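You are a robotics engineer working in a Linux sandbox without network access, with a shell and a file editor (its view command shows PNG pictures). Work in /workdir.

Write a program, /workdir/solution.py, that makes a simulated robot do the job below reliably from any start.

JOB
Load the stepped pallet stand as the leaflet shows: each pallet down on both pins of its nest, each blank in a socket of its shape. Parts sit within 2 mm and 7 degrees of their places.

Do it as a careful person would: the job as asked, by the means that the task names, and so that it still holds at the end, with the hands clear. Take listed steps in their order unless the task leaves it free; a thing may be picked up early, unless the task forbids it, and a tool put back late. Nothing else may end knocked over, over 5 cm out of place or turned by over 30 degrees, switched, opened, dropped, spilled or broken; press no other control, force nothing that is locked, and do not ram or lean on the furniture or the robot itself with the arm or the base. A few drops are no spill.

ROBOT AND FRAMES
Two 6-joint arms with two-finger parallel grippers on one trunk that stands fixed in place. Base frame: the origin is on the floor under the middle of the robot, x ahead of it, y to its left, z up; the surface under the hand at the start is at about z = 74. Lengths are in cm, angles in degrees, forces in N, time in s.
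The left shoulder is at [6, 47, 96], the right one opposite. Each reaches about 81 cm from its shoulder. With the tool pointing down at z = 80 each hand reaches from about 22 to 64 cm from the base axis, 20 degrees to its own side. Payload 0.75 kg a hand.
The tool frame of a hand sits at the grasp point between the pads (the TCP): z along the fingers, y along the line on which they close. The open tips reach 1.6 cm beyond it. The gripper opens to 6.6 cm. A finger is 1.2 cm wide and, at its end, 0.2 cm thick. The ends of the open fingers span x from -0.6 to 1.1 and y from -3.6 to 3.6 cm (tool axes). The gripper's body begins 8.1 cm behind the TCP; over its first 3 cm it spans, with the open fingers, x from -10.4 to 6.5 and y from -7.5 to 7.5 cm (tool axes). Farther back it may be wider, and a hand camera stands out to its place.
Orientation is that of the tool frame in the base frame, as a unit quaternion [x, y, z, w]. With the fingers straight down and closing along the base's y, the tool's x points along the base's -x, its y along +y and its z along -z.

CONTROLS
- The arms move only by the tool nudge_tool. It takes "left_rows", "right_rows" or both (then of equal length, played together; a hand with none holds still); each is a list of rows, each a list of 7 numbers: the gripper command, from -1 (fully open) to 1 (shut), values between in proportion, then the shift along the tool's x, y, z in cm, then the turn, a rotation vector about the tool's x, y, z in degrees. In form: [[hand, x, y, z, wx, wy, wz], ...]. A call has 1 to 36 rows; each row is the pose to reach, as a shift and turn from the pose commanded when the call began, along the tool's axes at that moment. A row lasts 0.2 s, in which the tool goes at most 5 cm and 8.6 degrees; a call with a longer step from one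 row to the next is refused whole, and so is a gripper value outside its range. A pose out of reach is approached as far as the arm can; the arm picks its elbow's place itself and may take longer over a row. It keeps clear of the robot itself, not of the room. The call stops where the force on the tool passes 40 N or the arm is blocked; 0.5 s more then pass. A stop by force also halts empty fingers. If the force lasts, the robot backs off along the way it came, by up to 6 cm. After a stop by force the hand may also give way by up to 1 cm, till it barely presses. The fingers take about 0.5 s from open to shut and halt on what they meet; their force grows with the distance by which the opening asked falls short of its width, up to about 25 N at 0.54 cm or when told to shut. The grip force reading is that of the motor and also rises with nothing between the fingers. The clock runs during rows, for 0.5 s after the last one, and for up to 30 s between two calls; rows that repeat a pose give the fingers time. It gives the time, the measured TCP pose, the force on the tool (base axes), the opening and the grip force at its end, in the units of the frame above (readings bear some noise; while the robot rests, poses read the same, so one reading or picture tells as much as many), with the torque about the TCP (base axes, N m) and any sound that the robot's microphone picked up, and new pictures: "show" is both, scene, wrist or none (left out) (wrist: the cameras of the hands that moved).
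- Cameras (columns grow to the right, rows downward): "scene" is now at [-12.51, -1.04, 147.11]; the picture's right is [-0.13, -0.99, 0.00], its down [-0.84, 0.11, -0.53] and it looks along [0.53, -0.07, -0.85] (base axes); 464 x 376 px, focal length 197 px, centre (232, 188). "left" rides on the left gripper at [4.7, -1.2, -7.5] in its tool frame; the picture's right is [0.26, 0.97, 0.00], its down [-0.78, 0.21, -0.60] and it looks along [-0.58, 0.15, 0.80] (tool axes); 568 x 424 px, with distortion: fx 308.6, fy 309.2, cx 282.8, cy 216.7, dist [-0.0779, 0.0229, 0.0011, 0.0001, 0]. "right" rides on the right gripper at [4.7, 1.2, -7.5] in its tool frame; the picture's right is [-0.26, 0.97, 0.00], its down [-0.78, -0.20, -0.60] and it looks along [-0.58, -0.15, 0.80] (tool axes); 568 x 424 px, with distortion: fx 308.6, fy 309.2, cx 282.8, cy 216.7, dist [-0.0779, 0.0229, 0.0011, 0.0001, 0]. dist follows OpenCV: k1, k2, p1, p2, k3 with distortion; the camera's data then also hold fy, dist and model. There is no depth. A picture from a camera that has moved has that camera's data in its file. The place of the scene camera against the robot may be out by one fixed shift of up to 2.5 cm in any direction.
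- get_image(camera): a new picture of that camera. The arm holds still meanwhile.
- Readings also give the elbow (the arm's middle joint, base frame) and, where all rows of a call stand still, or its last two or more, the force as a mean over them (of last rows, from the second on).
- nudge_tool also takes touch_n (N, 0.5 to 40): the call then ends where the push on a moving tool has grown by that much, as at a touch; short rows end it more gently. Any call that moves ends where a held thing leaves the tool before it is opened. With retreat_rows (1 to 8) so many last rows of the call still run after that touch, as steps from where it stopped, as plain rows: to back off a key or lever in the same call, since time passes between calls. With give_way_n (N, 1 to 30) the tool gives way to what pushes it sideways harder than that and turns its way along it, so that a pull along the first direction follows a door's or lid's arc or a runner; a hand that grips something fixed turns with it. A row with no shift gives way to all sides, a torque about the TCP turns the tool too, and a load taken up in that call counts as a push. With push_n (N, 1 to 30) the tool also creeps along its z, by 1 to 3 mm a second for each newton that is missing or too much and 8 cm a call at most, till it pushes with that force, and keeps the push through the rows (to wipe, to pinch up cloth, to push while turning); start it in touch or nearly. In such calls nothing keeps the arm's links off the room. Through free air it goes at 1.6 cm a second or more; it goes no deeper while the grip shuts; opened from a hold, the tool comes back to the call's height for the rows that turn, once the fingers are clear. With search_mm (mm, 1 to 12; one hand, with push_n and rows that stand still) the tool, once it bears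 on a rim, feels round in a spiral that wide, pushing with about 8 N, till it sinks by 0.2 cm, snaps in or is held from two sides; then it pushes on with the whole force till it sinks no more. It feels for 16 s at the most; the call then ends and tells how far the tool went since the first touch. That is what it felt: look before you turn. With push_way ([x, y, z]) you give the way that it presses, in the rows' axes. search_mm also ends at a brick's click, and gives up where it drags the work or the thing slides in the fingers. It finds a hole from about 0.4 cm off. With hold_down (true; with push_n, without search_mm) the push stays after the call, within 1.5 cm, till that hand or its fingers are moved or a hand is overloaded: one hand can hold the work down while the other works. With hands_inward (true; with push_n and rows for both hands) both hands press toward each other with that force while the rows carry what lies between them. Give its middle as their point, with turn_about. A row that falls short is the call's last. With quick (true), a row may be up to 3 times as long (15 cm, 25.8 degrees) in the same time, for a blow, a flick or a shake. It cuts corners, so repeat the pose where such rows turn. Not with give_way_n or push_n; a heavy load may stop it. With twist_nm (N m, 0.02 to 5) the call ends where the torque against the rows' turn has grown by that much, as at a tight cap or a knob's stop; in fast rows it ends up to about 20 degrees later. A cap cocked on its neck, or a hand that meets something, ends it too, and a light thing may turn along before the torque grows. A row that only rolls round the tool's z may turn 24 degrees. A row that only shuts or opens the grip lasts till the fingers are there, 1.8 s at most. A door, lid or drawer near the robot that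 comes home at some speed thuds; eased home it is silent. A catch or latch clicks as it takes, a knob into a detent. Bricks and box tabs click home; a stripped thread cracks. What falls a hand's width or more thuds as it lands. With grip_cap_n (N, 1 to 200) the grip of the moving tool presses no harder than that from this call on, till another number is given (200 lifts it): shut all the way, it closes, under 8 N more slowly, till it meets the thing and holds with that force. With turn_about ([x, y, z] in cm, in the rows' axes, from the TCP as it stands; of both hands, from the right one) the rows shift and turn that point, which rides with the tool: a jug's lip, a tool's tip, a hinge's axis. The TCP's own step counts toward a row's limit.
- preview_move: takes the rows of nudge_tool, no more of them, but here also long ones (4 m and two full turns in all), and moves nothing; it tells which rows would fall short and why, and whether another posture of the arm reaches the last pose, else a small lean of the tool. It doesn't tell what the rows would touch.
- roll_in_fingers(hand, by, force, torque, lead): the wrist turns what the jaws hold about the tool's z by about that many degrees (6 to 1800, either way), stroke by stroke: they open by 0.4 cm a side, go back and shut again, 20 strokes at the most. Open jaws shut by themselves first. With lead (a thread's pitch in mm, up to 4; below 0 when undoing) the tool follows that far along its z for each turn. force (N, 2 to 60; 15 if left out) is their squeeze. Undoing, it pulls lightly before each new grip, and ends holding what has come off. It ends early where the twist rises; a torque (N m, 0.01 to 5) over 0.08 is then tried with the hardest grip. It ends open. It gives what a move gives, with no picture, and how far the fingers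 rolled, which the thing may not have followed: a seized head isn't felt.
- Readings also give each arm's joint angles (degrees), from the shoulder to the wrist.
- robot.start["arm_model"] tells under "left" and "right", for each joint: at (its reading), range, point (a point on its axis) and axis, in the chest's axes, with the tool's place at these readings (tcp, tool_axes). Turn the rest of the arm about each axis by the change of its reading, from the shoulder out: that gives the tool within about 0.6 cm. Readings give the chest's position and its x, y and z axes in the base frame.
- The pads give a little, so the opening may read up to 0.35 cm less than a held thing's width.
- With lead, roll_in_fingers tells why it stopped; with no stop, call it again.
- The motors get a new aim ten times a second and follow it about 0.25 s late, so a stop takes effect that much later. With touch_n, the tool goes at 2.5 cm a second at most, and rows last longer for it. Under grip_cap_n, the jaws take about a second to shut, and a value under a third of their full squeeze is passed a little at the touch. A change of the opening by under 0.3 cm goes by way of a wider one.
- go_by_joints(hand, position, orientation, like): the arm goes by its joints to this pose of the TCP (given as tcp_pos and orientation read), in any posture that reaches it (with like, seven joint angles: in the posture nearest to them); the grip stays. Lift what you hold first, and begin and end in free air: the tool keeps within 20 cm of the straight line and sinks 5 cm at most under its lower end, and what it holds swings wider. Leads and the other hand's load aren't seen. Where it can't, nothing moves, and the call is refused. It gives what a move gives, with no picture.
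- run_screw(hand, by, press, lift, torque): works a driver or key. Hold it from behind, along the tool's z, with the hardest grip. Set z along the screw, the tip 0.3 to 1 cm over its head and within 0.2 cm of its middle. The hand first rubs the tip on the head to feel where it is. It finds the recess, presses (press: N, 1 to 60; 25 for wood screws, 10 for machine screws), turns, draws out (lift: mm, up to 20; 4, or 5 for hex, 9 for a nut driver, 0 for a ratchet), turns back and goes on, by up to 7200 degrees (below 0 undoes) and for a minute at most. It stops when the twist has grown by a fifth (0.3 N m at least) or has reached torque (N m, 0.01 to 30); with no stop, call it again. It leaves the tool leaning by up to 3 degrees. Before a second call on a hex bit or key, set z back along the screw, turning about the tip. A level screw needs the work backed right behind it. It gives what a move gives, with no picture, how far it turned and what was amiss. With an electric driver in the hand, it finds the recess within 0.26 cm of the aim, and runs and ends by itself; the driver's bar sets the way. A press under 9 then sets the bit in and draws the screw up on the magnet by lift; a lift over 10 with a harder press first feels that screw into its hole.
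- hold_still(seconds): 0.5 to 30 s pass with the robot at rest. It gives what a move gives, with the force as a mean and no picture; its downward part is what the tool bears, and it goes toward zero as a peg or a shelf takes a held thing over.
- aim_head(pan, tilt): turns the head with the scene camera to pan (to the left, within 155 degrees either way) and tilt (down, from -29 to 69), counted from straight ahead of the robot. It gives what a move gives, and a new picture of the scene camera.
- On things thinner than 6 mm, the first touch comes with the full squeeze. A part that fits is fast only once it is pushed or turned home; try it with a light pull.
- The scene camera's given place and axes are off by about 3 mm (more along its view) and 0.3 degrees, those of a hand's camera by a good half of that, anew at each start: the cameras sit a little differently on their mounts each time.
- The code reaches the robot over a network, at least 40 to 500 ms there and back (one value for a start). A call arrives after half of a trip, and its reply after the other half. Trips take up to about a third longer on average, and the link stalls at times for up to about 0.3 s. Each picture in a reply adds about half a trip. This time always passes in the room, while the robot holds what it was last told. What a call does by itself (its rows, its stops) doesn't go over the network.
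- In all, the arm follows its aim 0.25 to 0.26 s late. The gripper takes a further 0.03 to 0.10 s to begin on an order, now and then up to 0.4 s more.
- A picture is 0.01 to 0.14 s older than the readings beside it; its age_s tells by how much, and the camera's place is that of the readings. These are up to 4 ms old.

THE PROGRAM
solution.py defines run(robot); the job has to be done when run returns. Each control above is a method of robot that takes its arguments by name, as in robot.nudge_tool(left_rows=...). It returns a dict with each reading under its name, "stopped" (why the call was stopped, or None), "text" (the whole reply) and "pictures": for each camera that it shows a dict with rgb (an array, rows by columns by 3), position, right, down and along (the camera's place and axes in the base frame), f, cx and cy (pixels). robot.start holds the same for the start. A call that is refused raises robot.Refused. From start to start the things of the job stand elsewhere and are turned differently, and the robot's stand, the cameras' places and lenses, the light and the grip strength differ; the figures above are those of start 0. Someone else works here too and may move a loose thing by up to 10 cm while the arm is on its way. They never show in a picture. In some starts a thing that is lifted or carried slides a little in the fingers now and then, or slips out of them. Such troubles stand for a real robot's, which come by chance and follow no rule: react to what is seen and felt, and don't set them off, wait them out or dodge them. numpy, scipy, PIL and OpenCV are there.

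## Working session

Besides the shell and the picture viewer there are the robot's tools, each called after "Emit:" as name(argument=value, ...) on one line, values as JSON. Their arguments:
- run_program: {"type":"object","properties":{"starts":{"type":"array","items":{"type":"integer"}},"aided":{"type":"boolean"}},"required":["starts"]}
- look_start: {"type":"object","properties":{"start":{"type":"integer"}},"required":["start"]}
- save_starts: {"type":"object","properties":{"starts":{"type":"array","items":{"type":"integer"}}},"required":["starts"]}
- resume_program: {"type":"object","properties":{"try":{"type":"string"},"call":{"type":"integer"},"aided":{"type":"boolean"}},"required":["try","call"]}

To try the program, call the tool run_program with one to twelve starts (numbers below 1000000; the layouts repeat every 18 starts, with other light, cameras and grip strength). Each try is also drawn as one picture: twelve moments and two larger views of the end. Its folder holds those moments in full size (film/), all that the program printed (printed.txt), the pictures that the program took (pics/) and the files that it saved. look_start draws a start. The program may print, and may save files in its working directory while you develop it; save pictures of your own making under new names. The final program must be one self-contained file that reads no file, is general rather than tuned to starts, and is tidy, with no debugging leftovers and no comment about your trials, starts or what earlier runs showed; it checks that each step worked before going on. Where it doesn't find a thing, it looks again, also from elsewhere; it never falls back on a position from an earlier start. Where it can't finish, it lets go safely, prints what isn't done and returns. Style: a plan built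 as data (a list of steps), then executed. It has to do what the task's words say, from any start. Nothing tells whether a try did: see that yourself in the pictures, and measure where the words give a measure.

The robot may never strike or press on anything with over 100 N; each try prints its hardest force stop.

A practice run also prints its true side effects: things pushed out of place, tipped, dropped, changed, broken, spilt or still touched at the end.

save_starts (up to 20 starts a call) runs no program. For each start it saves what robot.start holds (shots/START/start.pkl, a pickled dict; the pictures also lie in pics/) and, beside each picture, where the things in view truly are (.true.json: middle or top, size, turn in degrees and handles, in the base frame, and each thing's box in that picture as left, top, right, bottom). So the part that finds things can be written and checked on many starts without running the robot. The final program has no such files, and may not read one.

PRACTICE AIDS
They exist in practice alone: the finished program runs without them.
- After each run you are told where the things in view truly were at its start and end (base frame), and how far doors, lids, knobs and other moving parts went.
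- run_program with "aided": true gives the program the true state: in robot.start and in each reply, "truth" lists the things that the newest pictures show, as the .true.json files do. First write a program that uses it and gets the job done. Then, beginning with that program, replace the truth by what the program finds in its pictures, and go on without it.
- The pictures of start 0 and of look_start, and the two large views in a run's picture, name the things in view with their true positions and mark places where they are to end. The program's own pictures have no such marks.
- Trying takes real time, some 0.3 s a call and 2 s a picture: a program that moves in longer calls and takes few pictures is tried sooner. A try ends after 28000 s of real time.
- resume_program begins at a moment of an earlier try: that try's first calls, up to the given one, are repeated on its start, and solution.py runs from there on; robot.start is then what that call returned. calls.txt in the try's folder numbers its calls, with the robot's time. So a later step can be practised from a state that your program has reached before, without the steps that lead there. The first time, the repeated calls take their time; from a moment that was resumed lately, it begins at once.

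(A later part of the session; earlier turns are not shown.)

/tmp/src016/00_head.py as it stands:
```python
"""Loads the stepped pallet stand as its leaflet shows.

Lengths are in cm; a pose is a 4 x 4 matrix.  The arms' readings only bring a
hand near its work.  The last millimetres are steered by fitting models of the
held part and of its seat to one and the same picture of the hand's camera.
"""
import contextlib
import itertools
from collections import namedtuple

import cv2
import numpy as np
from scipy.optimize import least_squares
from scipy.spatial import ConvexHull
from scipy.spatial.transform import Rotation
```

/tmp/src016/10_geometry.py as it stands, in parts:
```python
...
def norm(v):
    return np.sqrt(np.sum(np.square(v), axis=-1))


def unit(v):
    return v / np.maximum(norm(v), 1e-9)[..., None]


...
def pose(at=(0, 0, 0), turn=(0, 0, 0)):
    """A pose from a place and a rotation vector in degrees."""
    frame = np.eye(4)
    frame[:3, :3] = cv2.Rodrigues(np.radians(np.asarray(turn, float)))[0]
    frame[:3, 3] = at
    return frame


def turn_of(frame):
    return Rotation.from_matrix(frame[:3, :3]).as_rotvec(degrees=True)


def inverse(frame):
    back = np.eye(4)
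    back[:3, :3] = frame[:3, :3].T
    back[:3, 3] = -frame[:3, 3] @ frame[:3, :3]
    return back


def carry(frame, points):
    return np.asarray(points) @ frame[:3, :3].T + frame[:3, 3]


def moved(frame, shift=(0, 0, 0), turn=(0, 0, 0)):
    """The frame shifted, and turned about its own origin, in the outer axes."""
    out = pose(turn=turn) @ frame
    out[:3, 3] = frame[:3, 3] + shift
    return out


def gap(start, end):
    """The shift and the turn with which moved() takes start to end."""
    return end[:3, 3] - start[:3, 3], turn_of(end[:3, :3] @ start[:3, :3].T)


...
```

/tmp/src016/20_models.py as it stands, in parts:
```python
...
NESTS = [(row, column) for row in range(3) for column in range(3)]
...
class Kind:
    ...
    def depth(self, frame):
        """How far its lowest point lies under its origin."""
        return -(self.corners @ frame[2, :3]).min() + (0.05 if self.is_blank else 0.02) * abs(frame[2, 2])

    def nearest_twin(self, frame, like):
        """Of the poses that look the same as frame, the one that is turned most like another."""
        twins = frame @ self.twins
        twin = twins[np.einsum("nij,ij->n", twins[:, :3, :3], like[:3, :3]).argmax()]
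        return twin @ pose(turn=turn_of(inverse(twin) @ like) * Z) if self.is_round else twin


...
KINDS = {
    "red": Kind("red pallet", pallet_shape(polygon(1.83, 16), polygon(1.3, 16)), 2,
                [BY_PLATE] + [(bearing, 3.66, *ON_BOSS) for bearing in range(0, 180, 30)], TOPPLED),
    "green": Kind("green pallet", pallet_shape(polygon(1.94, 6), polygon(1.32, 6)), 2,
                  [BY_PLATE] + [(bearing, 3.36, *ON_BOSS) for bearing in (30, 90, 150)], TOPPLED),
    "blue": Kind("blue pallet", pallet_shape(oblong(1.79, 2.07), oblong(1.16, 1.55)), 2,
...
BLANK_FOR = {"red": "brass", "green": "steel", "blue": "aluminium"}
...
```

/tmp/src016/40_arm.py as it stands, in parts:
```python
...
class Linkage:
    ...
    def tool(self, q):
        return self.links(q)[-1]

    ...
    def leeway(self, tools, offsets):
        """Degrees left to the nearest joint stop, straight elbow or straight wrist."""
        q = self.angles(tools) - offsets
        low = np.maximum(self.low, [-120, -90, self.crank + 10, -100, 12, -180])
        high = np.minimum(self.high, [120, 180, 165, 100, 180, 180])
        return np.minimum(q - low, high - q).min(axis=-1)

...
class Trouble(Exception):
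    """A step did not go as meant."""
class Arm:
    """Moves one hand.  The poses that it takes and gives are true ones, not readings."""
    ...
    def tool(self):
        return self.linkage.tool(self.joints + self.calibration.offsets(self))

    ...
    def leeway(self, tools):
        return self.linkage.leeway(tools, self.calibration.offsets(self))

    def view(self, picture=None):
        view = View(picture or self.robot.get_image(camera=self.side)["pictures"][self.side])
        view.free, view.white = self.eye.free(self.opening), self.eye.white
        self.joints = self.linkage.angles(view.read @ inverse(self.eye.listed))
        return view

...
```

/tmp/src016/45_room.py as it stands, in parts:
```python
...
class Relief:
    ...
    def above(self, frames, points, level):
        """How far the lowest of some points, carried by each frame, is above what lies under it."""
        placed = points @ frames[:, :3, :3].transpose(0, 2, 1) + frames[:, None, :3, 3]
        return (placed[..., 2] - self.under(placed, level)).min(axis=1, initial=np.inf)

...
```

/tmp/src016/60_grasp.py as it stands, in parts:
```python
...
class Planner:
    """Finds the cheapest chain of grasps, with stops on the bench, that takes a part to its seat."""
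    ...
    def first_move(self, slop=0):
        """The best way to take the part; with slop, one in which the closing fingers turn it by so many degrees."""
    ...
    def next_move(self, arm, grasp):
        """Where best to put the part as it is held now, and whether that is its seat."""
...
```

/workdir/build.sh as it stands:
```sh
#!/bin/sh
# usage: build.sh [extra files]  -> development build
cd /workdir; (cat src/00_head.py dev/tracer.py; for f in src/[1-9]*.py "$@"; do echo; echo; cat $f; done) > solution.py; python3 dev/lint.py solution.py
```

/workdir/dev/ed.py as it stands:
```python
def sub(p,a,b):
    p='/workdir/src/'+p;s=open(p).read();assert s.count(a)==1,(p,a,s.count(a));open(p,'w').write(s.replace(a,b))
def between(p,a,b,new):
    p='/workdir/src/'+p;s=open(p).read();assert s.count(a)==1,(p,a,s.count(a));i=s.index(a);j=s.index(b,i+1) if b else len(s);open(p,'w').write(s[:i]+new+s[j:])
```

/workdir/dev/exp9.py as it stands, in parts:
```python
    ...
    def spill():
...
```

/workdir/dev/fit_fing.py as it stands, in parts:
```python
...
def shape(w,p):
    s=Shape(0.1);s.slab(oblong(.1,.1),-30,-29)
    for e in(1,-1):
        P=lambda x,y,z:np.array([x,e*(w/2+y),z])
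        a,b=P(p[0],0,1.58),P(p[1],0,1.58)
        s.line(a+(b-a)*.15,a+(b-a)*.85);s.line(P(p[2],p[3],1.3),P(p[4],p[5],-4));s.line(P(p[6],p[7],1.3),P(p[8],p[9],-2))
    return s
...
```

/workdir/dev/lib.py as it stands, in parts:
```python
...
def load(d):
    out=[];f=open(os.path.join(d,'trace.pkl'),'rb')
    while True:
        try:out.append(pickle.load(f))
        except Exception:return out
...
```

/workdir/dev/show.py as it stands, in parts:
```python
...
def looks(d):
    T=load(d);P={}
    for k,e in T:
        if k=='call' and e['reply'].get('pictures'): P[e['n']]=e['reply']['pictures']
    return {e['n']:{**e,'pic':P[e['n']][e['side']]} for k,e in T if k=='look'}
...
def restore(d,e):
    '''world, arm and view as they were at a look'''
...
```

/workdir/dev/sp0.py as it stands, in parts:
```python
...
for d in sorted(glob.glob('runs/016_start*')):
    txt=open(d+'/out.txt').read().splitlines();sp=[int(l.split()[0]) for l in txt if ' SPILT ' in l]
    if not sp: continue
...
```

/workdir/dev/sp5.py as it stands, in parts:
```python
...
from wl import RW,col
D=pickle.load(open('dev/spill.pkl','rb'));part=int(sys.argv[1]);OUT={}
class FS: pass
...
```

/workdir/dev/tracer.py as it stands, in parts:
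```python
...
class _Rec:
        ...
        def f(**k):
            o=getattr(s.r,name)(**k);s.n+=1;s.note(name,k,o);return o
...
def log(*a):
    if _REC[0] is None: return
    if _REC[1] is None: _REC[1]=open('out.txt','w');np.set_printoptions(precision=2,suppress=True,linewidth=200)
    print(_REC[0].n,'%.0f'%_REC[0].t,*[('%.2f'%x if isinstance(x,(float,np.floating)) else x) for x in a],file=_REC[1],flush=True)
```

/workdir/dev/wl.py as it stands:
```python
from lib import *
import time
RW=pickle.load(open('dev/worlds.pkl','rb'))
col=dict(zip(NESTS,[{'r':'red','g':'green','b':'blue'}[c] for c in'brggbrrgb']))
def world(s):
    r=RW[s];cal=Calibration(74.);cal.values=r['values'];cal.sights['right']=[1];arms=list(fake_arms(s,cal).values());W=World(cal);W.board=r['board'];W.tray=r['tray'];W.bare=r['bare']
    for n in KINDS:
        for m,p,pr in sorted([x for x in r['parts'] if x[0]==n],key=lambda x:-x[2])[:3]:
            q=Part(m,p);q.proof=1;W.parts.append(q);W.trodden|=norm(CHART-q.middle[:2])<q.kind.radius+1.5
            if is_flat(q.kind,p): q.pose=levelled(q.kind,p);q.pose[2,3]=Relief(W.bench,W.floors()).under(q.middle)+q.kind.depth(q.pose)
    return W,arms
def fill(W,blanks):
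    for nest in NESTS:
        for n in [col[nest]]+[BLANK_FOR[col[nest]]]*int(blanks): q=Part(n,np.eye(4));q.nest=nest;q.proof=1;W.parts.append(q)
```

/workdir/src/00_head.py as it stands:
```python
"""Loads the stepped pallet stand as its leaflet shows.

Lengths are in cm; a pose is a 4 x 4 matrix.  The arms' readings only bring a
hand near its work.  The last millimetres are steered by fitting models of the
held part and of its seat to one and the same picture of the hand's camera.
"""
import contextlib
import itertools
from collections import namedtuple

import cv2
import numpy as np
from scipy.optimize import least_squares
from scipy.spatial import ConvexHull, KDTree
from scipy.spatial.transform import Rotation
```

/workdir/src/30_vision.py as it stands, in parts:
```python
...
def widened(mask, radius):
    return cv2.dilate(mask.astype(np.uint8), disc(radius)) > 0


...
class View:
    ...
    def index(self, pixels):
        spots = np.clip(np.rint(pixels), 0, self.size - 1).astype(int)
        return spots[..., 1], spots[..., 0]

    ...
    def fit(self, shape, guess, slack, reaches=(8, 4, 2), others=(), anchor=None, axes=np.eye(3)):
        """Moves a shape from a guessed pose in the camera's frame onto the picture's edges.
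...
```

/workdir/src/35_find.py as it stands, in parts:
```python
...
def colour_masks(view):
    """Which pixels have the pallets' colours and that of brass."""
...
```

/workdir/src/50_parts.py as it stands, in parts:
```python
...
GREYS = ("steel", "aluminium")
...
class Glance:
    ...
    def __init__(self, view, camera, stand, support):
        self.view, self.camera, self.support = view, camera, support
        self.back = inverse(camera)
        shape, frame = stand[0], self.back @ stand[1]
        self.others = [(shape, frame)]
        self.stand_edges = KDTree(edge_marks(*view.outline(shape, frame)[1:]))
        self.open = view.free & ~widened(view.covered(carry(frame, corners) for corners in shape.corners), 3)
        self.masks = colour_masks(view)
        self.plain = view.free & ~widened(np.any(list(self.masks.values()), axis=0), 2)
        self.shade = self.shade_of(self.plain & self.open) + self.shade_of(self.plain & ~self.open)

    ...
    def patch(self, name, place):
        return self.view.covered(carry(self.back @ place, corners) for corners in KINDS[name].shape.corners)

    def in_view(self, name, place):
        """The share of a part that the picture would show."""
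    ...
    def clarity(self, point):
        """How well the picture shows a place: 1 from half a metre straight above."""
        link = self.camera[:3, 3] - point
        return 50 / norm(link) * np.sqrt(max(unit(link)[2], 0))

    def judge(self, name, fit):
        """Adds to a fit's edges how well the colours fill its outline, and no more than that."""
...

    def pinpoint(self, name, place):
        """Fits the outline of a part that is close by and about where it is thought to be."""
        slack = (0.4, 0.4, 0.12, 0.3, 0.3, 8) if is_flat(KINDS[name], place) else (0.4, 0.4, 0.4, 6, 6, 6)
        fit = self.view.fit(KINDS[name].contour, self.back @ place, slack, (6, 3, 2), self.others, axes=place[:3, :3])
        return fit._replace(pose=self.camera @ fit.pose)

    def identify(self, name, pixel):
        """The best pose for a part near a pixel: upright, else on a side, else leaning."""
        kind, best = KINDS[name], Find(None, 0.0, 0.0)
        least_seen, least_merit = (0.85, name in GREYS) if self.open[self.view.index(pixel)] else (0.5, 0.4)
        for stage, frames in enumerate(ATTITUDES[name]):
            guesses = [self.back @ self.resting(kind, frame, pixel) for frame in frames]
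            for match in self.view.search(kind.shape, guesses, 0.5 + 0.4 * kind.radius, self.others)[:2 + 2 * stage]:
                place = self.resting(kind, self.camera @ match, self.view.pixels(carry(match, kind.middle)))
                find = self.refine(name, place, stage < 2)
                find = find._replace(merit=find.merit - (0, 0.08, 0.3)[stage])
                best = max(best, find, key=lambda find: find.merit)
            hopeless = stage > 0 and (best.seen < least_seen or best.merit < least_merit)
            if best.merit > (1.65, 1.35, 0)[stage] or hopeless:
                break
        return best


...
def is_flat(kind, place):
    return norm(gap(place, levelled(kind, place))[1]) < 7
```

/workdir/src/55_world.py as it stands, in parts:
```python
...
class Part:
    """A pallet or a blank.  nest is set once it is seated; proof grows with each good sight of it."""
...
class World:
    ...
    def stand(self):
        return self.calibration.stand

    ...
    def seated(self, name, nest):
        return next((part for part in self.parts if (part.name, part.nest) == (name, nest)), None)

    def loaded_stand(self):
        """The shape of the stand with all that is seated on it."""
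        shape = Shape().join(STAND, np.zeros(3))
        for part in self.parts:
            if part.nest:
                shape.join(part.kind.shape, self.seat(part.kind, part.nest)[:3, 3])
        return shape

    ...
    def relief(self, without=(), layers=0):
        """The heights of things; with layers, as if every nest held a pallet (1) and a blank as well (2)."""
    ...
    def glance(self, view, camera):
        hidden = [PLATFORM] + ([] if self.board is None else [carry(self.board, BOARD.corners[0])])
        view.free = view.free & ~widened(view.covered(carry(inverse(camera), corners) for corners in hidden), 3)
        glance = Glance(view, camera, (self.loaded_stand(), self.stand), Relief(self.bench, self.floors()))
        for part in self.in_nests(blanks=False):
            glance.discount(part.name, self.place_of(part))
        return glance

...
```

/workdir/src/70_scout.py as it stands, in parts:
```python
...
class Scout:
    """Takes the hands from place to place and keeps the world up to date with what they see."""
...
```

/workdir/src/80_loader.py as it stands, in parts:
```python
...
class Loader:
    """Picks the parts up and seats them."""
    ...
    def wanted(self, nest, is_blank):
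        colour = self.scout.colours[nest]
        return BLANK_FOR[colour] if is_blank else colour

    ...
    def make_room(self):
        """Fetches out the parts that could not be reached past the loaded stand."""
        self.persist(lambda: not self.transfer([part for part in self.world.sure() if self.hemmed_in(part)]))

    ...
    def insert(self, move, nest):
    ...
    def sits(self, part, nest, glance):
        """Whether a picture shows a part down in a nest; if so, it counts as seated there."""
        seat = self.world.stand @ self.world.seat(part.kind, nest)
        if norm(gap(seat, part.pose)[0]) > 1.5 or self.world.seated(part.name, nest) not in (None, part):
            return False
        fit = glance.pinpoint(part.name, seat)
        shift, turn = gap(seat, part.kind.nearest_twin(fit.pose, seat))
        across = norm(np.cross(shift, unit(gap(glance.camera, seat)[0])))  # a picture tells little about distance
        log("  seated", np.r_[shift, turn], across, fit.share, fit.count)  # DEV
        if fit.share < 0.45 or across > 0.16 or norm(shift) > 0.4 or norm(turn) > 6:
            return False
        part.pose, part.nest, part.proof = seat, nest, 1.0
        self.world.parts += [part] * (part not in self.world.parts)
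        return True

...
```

```bash
cd /workdir; export OMP_NUM_THREADS=1 OPENBLAS_NUM_THREADS=1; cat > dev/sp6.py <<'E'
from show import *
from wl import RW,col
D=pickle.load(open('dev/spill.pkl','rb'));part=int(sys.argv[1]);R=[]
def feats(W,g,n,nest):
    seat=W.stand@W.seat(KINDS[n],nest);fit=g.pinpoint(n,seat)
    if fit.count<12: return None
    shift,turn=gap(seat,KINDS[n].nearest_twin(fit.pose,seat));across=norm(np.cross(shift,unit(gap(g.camera,seat)[0])))
    f2=g.view.fit(KINDS[n].shape,g.back@fit.pose,[1e-3]*6,(3,),g.others);g.terms=[(0,)*5];j=g.judge(n,f2);pa=g.patch(n,fit.pose)&g.view.free
    fill=(g.plain if n in GREYS else colour_masks(g.view)[n])[pa].mean()
    return [fit.share,fit.count,across,norm(shift),norm(turn),f2.share,j.merit,g.in_view(n,seat),fill,g.clarity(seat[:3,3])]
for d in sorted({d for d,_ in D})[part::2]:
    for e in [e for dd,e in D if dd==d]:
        W,a,v=restore(d,e);g=W.glance(v,e['camera'])
        for nest in NESTS:
            n=BLANK_FOR[col[nest]];f=feats(W,g,n,nest)
            if f: R.append((d[14:],e['n'],n,nest,int(bool(W.seated(n,nest))),f))
    L=looks(d);ls=open(d+'/out.txt').read().split('STEP inspect')[0].splitlines()
    for nn in {int(l.split()[0]) for l in ls if '  seated' in l}:
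        e=L[nn];W,a,v=restore(d,e);g=W.glance(v,e['camera']);p=W.parts[-1];nest=min(NESTS,key=lambda k:norm(gap(W.stand@W.seat(p.kind,k),p.pose)[0]))
        R.append((d[14:],nn,p.name,nest,2,feats(W,g,p.name,nest)))
pickle.dump(R,open(f'/tmp/q{part}.pkl','wb'))
E
(python3 dev/sp6.py 0 & python3 dev/sp6.py 1; wait); cat > dev/sp7.py <<'E'
from lib import *
R=pickle.load(open('/tmp/q0.pkl','rb'))+pickle.load(open('/tmp/q1.pkl','rb'))
ok=lambda f:f[0]>=.45 and f[2]<=.16 and f[3]<=.4 and f[4]<=6
print('share count across shift turn share2 merit seen fill clarity')
for r in R:
    if r[4]==0 and ok(r[5]): print(*r[:2],r[2][0],np.array(r[5]))
for t in(1,2):
  for n in KINDS:
    F=np.array([r[5] for r in R if r[4]==t and r[2]==n and (t==2 or r[5][7]>.6)])
    if len(F): print(t,n[:2],len(F),'%.2f'%np.mean([ok(f) for f in F]),np.percentile(F,0 if t==2 else 10,axis=0),np.percentile(F,100 if t==2 else 90,axis=0)[2:5])
E
python3 dev/sp7.py
```

```text
share count across shift turn share2 merit seen fill clarity
1 600 a [ 0.53 73.    0.05  0.05  2.36  0.31 -0.44  0.71  0.21  1.92]
1 610 s [ 0.58 59.    0.01  0.19  0.35  0.46 -0.2   1.    0.    2.84]
1 614 a [ 0.49 95.    0.08  0.31  0.57  0.42 -0.25  0.9   0.28  2.83]
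1 618 a [ 0.52 84.    0.11  0.19  0.56  0.47 -0.47  1.    0.19  2.48]
1 620 a [ 0.62 87.    0.14  0.18  4.04  0.47 -0.21  0.79  0.26  1.81]
1 628 s [ 0.55 73.    0.13  0.14  0.56  0.44 -0.26  1.    0.    3.17]
1 630 a [ 0.58 84.    0.14  0.15  2.26  0.4  -0.3   0.76  0.26  1.57]
11 735 s [ 0.5  27.    0.14  0.15  0.46  0.26 -0.03  0.42  0.38  2.04]
11 741 a [ 0.61 66.    0.13  0.14  0.83  0.36 -0.68  0.96  0.    2.68]
11 745 s [ 0.61 75.    0.15  0.16  0.35  0.59  0.57  1.    0.27  2.97]
11 749 a [ 0.54 61.    0.09  0.15  1.16  0.37 -1.    0.9   0.    3.21]
11 753 s [ 0.56 75.    0.13  0.23  0.26  0.55  0.34  1.    0.25  3.44]
11 757 a [ 0.54 22.    0.15  0.16  0.56  0.2  -0.82  0.47  0.    2.66]
6 658 a [ 0.53 56.    0.09  0.09  1.38  0.36 -0.84  0.82  0.    2.91]
6 660 a [ 0.71 67.    0.1   0.11  0.5   0.51 -0.64  1.    0.    2.73]
6 674 a [ 0.5  94.    0.13  0.32  0.08  0.51 -0.52  0.91  0.09  2.88]
10 644 a [ 0.5  92.    0.11  0.11  1.06  0.44 -0.51  0.74  0.17  1.14]
10 648 a [ 0.63 68.    0.12  0.12  0.34  0.4  -0.71  1.    0.    2.7 ]
10 652 a [ 0.55 92.    0.14  0.25  0.26  0.51 -0.49  0.93  0.07  2.9 ]
10 662 a [ 0.56 93.    0.15  0.23  0.24  0.51 -0.41  0.93  0.07  2.91]
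10 664 a [ 0.58 25.    0.06  0.08  1.11  0.41 -0.49  0.4   0.    3.26]
10 674 a [ 0.73 44.    0.15  0.15  0.08  0.58 -0.71  0.49  0.    3.5 ]
10 682 a [ 0.82 88.    0.06  0.31  0.21  0.71 -0.39  1.    0.04  3.1 ]
15 717 a [ 0.84 58.    0.16  0.16  0.58  0.78 -0.4   1.    0.    1.61]
15 727 a [ 0.56 32.    0.01  0.01  1.07  0.48 -0.21  0.32  0.05  2.17]
15 737 a [ 0.68 30.    0.05  0.06  0.9   0.43 -0.27  0.32  0.04  2.1 ]
3 651 s [ 0.45 53.    0.04  0.05  2.16  0.38 -0.21  1.    0.    1.67]
3 661 a [ 0.68 68.    0.1   0.1   0.42  0.41 -0.7   1.    0.    2.67]
7 632 a [  0.48 100.     0.05   0.13   0.44   0.49  -0.6    0.87   0.     2.05]
7 636 a [ 0.55 70.    0.15  0.15  1.13  0.34 -0.89  1.    0.    2.87]
7 658 a [ 0.61 70.    0.13  0.13  0.85  0.38 -0.84  1.    0.    2.87]
7 664 a [ 0.83 15.    0.15  0.27  2.19  0.87  0.    0.29  0.    2.05]
2 re 24 1.00 [ 0.64 57.    0.01  0.02  0.21  0.64  1.27  0.18  0.94  3.09] [0.07 0.08 1.47]
2 gr 24 1.00 [  0.63 376.     0.     0.01   0.18   0.63   1.34   0.92   0.84   3.15] [0.06 0.1  0.9 ]
2 bl 24 1.00 [  0.58 307.     0.01   0.01   0.07   0.59   1.39   0.83   0.96   3.27] [0.14 0.14 0.61]
2 br 24 1.00 [ 0.67 61.    0.01  0.02  0.01  0.74  0.89  0.9   0.61  3.3 ] [0.08 0.27 0.15]
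2 st 24 1.00 [ 0.78 50.    0.    0.04  0.03  0.7   1.26  0.9   0.66  3.47] [0.08 0.17 1.14]
2 al 24 1.00 [ 0.81 64.    0.01  0.01  0.07  0.8   0.51  0.9   0.58  3.45] [0.07 0.1  1.57]
```

```bash
cd /workdir; grep -A22 "STEP inspect" runs/016_start1/out.txt | cut -c1-150; grep -n "def hides" -A22 src/10_geometry.py; grep -n "def join" -A14 src/10_geometry.py;  grep -n "class Contour" -A36 src/10_geometry.py
```

```text
468 749 STEP inspect the stand
471 753   look right 0.69 5049 [ 0.05  0.02  0.01 -0.03  0.15  0.05]
471 753   seated [-0.  0.  0. -0. -0. -0.] 0.00 0.00 0
471 753   seated [ 0.  0.  0. -0. -0. -0.] 0.00 0.00 0
471 753   seated [ 0.  0.  0. -0. -0. -0.] 0.00 0.00 0
471 753   seated [ 0.  0.  0. -0. -0. -0.] 0.00 0.00 0
471 753   seated [ 0.  0.  0. -0. -0. -0.] 0.00 0.00 0
471 753   seated [ 0. -0.  0. -0. -0. -0.] 0.00 0.00 0
471 753   seated [ 0.  0.  0. -0. -0. -0.] 0.00 0.00 0
471 753   seated [ 0. -0.  0. -0. -0. -0.] 0.00 0.00 0
471 753   seated [ 0. -0.  0. -0. -0. -0.] 0.00 0.00 0
471 753   seated [ 0.  0.  0. -0. -0. -0.] 0.00 0.00 0
471 753   seated [ 0.  0.  0. -0. -0. -0.] 0.00 0.00 0
471 753   seated [ 0.  0.  0. -0. -0. -0.] 0.00 0.00 0
471 753   seated [ 0.  0.  0. -0. -0. -0.] 0.00 0.00 0
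471 753   seated [ 0.  0.  0. -0. -0. -0.] 0.00 0.00 0
471 753   seated [ 0.  0.  0. -0. -0. -0.] 0.00 0.00 0
471 753   seated [ 0.  0.  0. -0. -0. -0.] 0.00 0.00 0
471 753   seated [ 0. -0.  0. -0. -0. -0.] 0.00 0.00 0
471 753   seated [ 0. -0.  0. -0. -0. -0.] 0.00 0.00 0
473 757   look right 0.72 2336 [-0.04  0.05  0.05 -0.2  -0.19  0.08]
473 757   seated [-0.  0.  0. -0. -0. -0.] 0.00 0.00 0
473 757   seated [-0.  0.  0. -0. -0. -0.] 0.00 0.00 0
152:    def hides(self, points, eye, grown=-0.02):
153-        """Which of the points have one of the solids between them and the eye."""
154-        if not len(points):
155-            return np.zeros(0, bool)
156-        planes = self.planes.astype(np.float32)
157-        here = planes[:, :3] @ points.T.astype(np.float32) + planes[:, 3:] - np.float32(grown)
158-        there = (planes[:, :3] @ eye + planes[:, 3] - grown).astype(np.float32)[:, None]
159-        closing = here - there
160-        crossing = here / np.where(np.abs(closing) < 1e-6, np.float32(1e-6), closing)
161-        enter = np.maximum.reduceat(np.where(closing > -1e-6, crossing, 0), self.firsts)
162-        leave = np.minimum.reduceat(np.where(closing > -1e-6, 1, crossing), self.firsts)
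163-        return (np.maximum(enter, 0) < np.minimum(leave, 1)).any(axis=0)
164-
165-    def distance(self, points):
166-        """About how far each point lies outside the solids; below zero inside."""
167-        heights = self.planes[:, :3] @ points.T + self.planes[:, 3:]
168-        return np.maximum.reduceat(heights, self.firsts).min(axis=0)
169-
170-
171-class Contour(Shape):
172-    """A prism with rounded edges, of which only the outline against the room is used."""
173-
174-    def __init__(self, core, half_height, rounding):
127:    def join(self, other, at):
128-        """Takes in another shape, shifted but not turned."""
129-        self._edge(other.points + at, other.ways)
130-        self.firsts += [first + len(self.planes) for first in other.firsts]
131-        self.planes = np.vstack([self.planes, other.planes @ pose(-at)])
132-        self.corners += [corners + at for corners in other.corners]
133-        for centre, radius, low, high in other.barrels:
134-            self.barrel(centre + at[:2], radius, low + at[2], high + at[2])
135-        return self
136-
137-    def edges(self, eye):
138-        points, ways = [self.points], [self.ways]
139-        for centre, radius, low, high in self.barrels:
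140-            to_eye = eye[:2] - centre
141-            if norm(to_eye) < 1.5 * radius:
171:class Contour(Shape):
172-    """A prism with rounded edges, of which only the outline against the room is used."""
173-
174-    def __init__(self, core, half_height, rounding):
175-        super().__init__(0.1)
176-        ball = np.vstack([at_height(polygon(np.cos(angle), 24), np.sin(angle)) for angle in np.linspace(0, np.pi / 2, 6)])
177-        upper = (at_height(core, half_height - rounding)[:, None] + rounding * ball).reshape(-1, 3)
178-        points = np.vstack([upper, -upper])
179-        self.hull = points[ConvexHull(points).vertices]
180-        self.slab(core, rounding - half_height, half_height - rounding)
181-
182-    def edges(self, eye):
183-        links = self.hull - eye
184-        ring = self.hull[ConvexHull(links @ np.linalg.svd([eye])[2][1:].T / (links @ eye)[:, None]).vertices]
185-        ways = ring - np.roll(ring, 1, axis=0)
186-        ends = np.cumsum(norm(ways))
187-        marks = np.arange(0, ends[-1], self.spacing)
188-        side = np.searchsorted(ends, marks)
189-        return ring[side] - unit(ways[side]) * (ends[side] - marks)[:, None], unit(ways[side])
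```

```bash
cd /workdir/dev; export OMP_NUM_THREADS=1 OPENBLAS_NUM_THREADS=1; python3 - <<'E'
from ed import *
sub('50_parts.py','''        self.plain = view.free & ~widened(np.any(list(self.masks.values()), axis=0), 2)
''','''        self.painted = np.any([self.masks[colour] for colour in BLANK_FOR], axis=0)
        self.plain = view.free & ~widened(self.painted | self.masks["brass"], 2)
''')
between('50_parts.py','    def pinpoint(','    def identify','''    def pinpoint(self, name, place, others=None):
        """Fits the outline of a part that is close by and about where it is thought to be."""
        slack = (0.4, 0.4, 0.12, 0.3, 0.3, 8) if is_flat(KINDS[name], place) else (0.4, 0.4, 0.4, 6, 6, 6)
        fit = self.view.fit(KINDS[name].contour, self.back @ place, slack, (6, 3, 2), others or self.others,
                            axes=place[:3, :3])
        return fit._replace(pose=self.camera @ fit.pose)

''')
sub('55_world.py','def loaded_stand(self):','def loaded_stand(self, without=None):')
sub('55_world.py','''            if part.nest:
                shape.join''','''            if part.nest and part is not without:
                shape.join''')
between('80_loader.py','        if norm(gap(seat, part.pose)[0]) > 1.5','        part.pose, part.nest, part.proof = seat','''        if norm(gap(seat, part.pose)[0]) > 2.5 or self.world.seated(part.name, nest) not in (None, part):
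            return False
        fit = glance.pinpoint(part.name, seat, [(self.world.loaded_stand(part), glance.back @ self.world.stand)])
        shift, turn = gap(seat, part.kind.nearest_twin(fit.pose, seat))
        across = norm(np.cross(shift, unit(gap(glance.camera, seat)[0])))  # a picture tells little about distance
        painted = glance.painted[glance.patch(part.name, seat) & glance.view.free]
        log("  seated", part.name, nest, np.r_[shift, turn], across, fit.share, fit.count, painted.sum() / (len(painted) + 1))  # DEV
        if fit.count < 40 or fit.share < 0.45 or across > 0.16 or norm(shift) > 0.4 or norm(turn) > 6:
            return False
        if (painted.mean() > 0.5) == part.kind.is_blank:
            return False
''')
E
cd ..; cat > dev/cov.py <<'E'
from wl import *
import lib
s=int(sys.argv[1]);name=sys.argv[2];W,arms=world(s);W.parts=[]
if int(sys.argv[3]): fill(W,int(sys.argv[3])>1)
def strain(arm, tools):
    lean, slant = np.degrees(np.arccos(np.clip(-tools[..., 2, 2], -1, 1))), abs(tools[..., 2, 1]);leeway = arm.leeway(tools)
    return np.where((leeway > 2) & (lean < 63) & (slant < SL), (lean / 32) ** 2 + 12 * slant + 3 * np.maximum(1 - leeway / 16, 0) ** 2, np.inf)
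lib.strain=strain;SL=.6
print(W.stand[:3,3],turn_of(W.stand))
for x in(14.2,16,18,21,24):
    o=''
    for y in range(-18,19,4):
        p=Part(name,W.stand@pose((x,y,KINDS[name].depth(np.eye(4))),20*Z));P=Planner(W,arms,p,W.relief());P.onward=lambda:np.zeros(len(P.ways))
        o+='%3s'%next((sl for sl in(0,8,16,24,34,46) if P.first_move(sl).cost<np.inf),'-')
    print('%4.0f'%x,o,flush=True)
E
(python3 dev/cov.py 14 brass 0 > /tmp/c1 & python3 dev/cov.py 14 brass 1 > /tmp/c2; wait); cat /tmp/c1 /tmp/c2; python3 - <<'E'
import sys;sys.path.insert(0,'dev')
from wl import *
for s in range(18):
    W,arms=world(s);print(s,W.stand[:2,3].round(),turn_of(W.stand)[2].round(),[(p.name[:2],*carry(inverse(W.stand),p.middle)[:2].round().astype(int).tolist()) for p in W.parts if (lambda m:m[0]>4 and abs(m[1])<26)(carry(inverse(W.stand),p.middle))])
E
```

```text
[ 47.57 -15.19  73.98] [ 0.    0.   -0.17]
  14   0  0  8  -  -  -  -  -  -  0
  16   0  0  8 24 24 34  -  -  -  0
  18   0  0  0  8  8  -  -  -  -  0
  21   0  0  0  8  8  -  -  -  -  -
  24   0  0  0  0  0  -  -  -  -  -
[ 47.57 -15.19  73.98] [ 0.    0.   -0.17]
  14   0  8  -  -  -  -  -  -  -  0
  16   0  0  8  -  -  -  -  -  -  0
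  18   0  0 16  -  -  -  -  -  -  0
  21   0  0  0 24  -  -  -  -  -  -
  24   0  0  0  0  8  -  -  -  -  -
0 [ 43. -35.] 1.0 [('re', 23, 5), ('br', 18, -21), ('br', 19, -9), ('al', 26, -24), ('al', 24, -10)]
1 [ 37. -40.] -0.0 [('re', 10, 22), ('bl', 20, 10), ('br', 20, -17), ('al', 19, 1)]
2 [ 38. -15.] -0.0 [('re', 16, 20), ('re', 18, 4), ('al', 21, -5), ('al', 19, -14)]
3 [ 37. -31.] -1.0 [('re', 19, 25), ('re', 18, 3), ('br', 19, -11), ('al', 21, -18)]
4 [ 37. -30.] -0.0 [('re', 17, 20), ('br', 18, -10), ('st', 20, -20)]
5 [ 43. -35.] 0.0 [('re', 18, 23), ('re', 19, 12), ('bl', 6, 19), ('br', 16, -25), ('st', 21, -15), ('st', 5, -21)]
6 [ 37. -30.] -1.0 [('re', 20, 8), ('gr', 18, 22), ('br', 22, -22), ('st', 6, -17), ('al', 17, -22)]
7 [ 38. -25.] 1.0 [('re', 10, 24), ('gr', 20, 18), ('br', 19, -11), ('br', 5, -21)]
8 [ 43. -35.] -0.0 [('re', 16, 22), ('bl', 18, 9), ('st', 20, -3), ('al', 15, -18)]
9 [ 38. -14.] 1.0 [('st', 15, -22), ('st', 15, 1), ('al', 24, -24)]
10 [ 38. -30.] 0.0 [('re', 18, 20), ('re', 6, 21), ('bl', 20, 5), ('br', 22, -13), ('st', 12, -20), ('al', 21, -5)]
11 [ 47. -30.] 0.0 [('re', 20, -9), ('re', 16, 26), ('bl', 5, 25), ('st', 20, -22), ('st', 7, -18), ('al', 13, -17)]
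12 [ 38. -30.] -0.0 [('re', 20, 13), ('re', 16, 24), ('br', 22, -8), ('br', 24, -23), ('br', 5, -21), ('al', 18, -21)]
13 [ 38. -30.] -0.0 [('re', 18, 12), ('bl', 15, 25), ('st', 22, -10), ('al', 15, -2)]
14 [ 48. -15.] -0.0 [('re', 13, 22), ('br', 18, -5), ('al', 15, -18)]
15 [ 43. -15.] -0.0 [('re', 8, 23), ('gr', 19, 22), ('al', 20, -16), ('al', 13, -18), ('al', 22, -7)]
16 [ 37. -30.] -0.0 [('re', 21, 7), ('gr', 11, 22), ('br', 22, -11), ('st', 21, -19), ('st', 17, -10), ('al', 6, -19)]
17 [ 47. -30.] -0.0 [('br', 18, -22)]
```

```bash
cd /workdir; export OMP_NUM_THREADS=1 OPENBLAS_NUM_THREADS=1; cat > dev/mc.py <<'E'
from wl import *
import copy
class FS: pass
class R_: Refused=KeyError
OUT=[];rng=np.random.default_rng(0)
def sim(s):
    W,arms=world(s);sc=FS();sc.world=W;sc.arms=arms;sc.colours=col;sc.robot=R_;sc.search=lambda *a:0;seen=[];o=[]
    class L(Loader):
        def pick(l,p,m):
            if p not in seen:
                seen.append(p);rel=W.relief([p]);pts=p.kind.shape.points[::3];old=p.pose;res=[]
                for k in range(200):
                    a=rng.uniform(0,7);q=moved(old,rng.uniform(5,10)*np.array([np.cos(a),np.sin(a),0]),rng.uniform(-20,20)*Z)
                    if len(res)<12 and rel.above(q[None],pts,2)[0]>-.15:
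                        p.pose=q;P=Planner(W,arms,p,rel);P.onward=lambda:np.zeros(len(P.ways));res.append(next((sl for sl in(0,8,16,24) if P.first_move(sl).cost<np.inf),99))
                        if res[-1]==99: OUT.append((s,len(seen),W.parts.index(p),[(x.name,x.pose,x.nest) for x in W.parts]))
                p.pose=old;res=np.array(res)
                if res.any(): o.append(f'{len(seen)}{p.name[:2]}:{(res==99).sum()}+{((res>0)&(res<99)).sum()}/{len(res)}')
            W.parts.remove(p);m.arm.hold=inverse(m.grasp.tool);l.p=p;return True
        def put(l,pl,tk,nest):
            m,seat=pl.next_move(tk.arm,tk.grasp);p=l.p;m=m or tk;p.pose=m.goal;W.parts.append(p);p.nest=nest if seat else None
    l=L(sc)
    for bl in(False,True):
        l.make_room()
        for nest in NESTS[::-1]: l.load(nest,bl)
    print(s,*o,flush=True)
for s in range(int(sys.argv[1]),18,2): sim(s)
pickle.dump(OUT,open(f'dev/stuck{sys.argv[1]}.pkl','wb'))
E
time (python3 dev/mc.py 0 & python3 dev/mc.py 1; wait)
```

```text
0 9bl:4+4/12 18al:0+1/12
1
3
2 1re:1+5/9 8re:0+2/12 18al:0+6/12
5 8re:0+2/12 17br:0+2/12
4 9bl:0+1/12
7 1gr:0+2/12
6 5bl:0+1/12 16st:0+1/12
9 18al:0+3/12
8 8re:0+1/12
10
11 1al:0+1/12 2re:0+3/12 8gr:1+1/12 9re:8+2/12 16st:0+1/12
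12 5bl:0+1/12
13
14 1br:6+1/12 9re:1+0/12 18al:0+3/12
15 7gr:7+1/12 18al:2+3/12
16 6gr:0+1/12
17 9bl:0+1/12
real	4m47.958s
user	9m20.972s
sys	0m0.781s
```

```bash
cd /workdir; cat > dev/exp10.py <<'E'
# practice only: lets go of the load now and then while it is carried, and goes on after a failed step
_play,_travel,_plan,_D=Arm.play,Scout.travel,plan,{'rng':None,'on':False}
def _dplay(s,c):
    if _D['on'] and s.load and len(c)>4:
        _D['on']=False;k=_D['rng'].integers(2,len(c)-1);c=np.vstack([c,[c[-1]]*2]);load,s.load=s.load,None;c=c[:k+4]
        if k>20: _play(s,c[:k-9]);c=c[k-10:];k=10
        aims=s.linkage.tool(c);rows=[[1 if i+1<k else -1,*st[:3,3].tolist(),*turn_of(st).tolist()] for i,st in enumerate(inverse(aims[0])@aims[1:])]
        s.reply=s.robot.nudge_tool(**{s.side+'_rows':rows+[rows[-1]]*2});s.command=c[-1];s.load=load;log('INJECTED',load.name,aims[k][:3,3]);_play(s,np.array([c[-1]]*4));raise Trouble('injected, still held')
    _play(s,c)
def _dtravel(s,arm,goal):
    if _D['rng'] is None: _D['rng']=np.random.default_rng(int(s.robot.start['pictures']['scene']['rgb'].sum()))
    _D['on']=bool(arm.load) and _D['rng'].random()<.25;_travel(s,arm,goal);_D['on']=False
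Arm.play,Scout.travel=_dplay,_dtravel
def plan(scout,loader):
    def soft(st):
        def f(*a):
            try: st.action(*a)
            except loader.faults as e: log('FAILED',st.what,e)
        return st._replace(action=f)
    return [soft(st) if st.what.startswith('seat') else st for st in _plan(scout,loader)]
_adv=Loader.advance
def _dadv(s,name,nest):
    if _D.get((name,nest),0)>1 or KINDS[name].is_blank and not s.world.seated(s.wanted(nest,False),nest): raise Trouble('given up')
    try: return _adv(s,name,nest)
    except Trouble as e:
        if 'can be taken' in str(e): _D[name,nest]=_D.get((name,nest),0)+1
        raise
Loader.advance=_dadv
E
./build.sh dev/exp10.py
```

```text
attr? integers 2199
attr? suppress 2173
attr? random 2206
attr? query 1249
attr? format_exc 2188
attr? format_exc 1914
unused: ['yaw_of', 'terms', 'truth']
```

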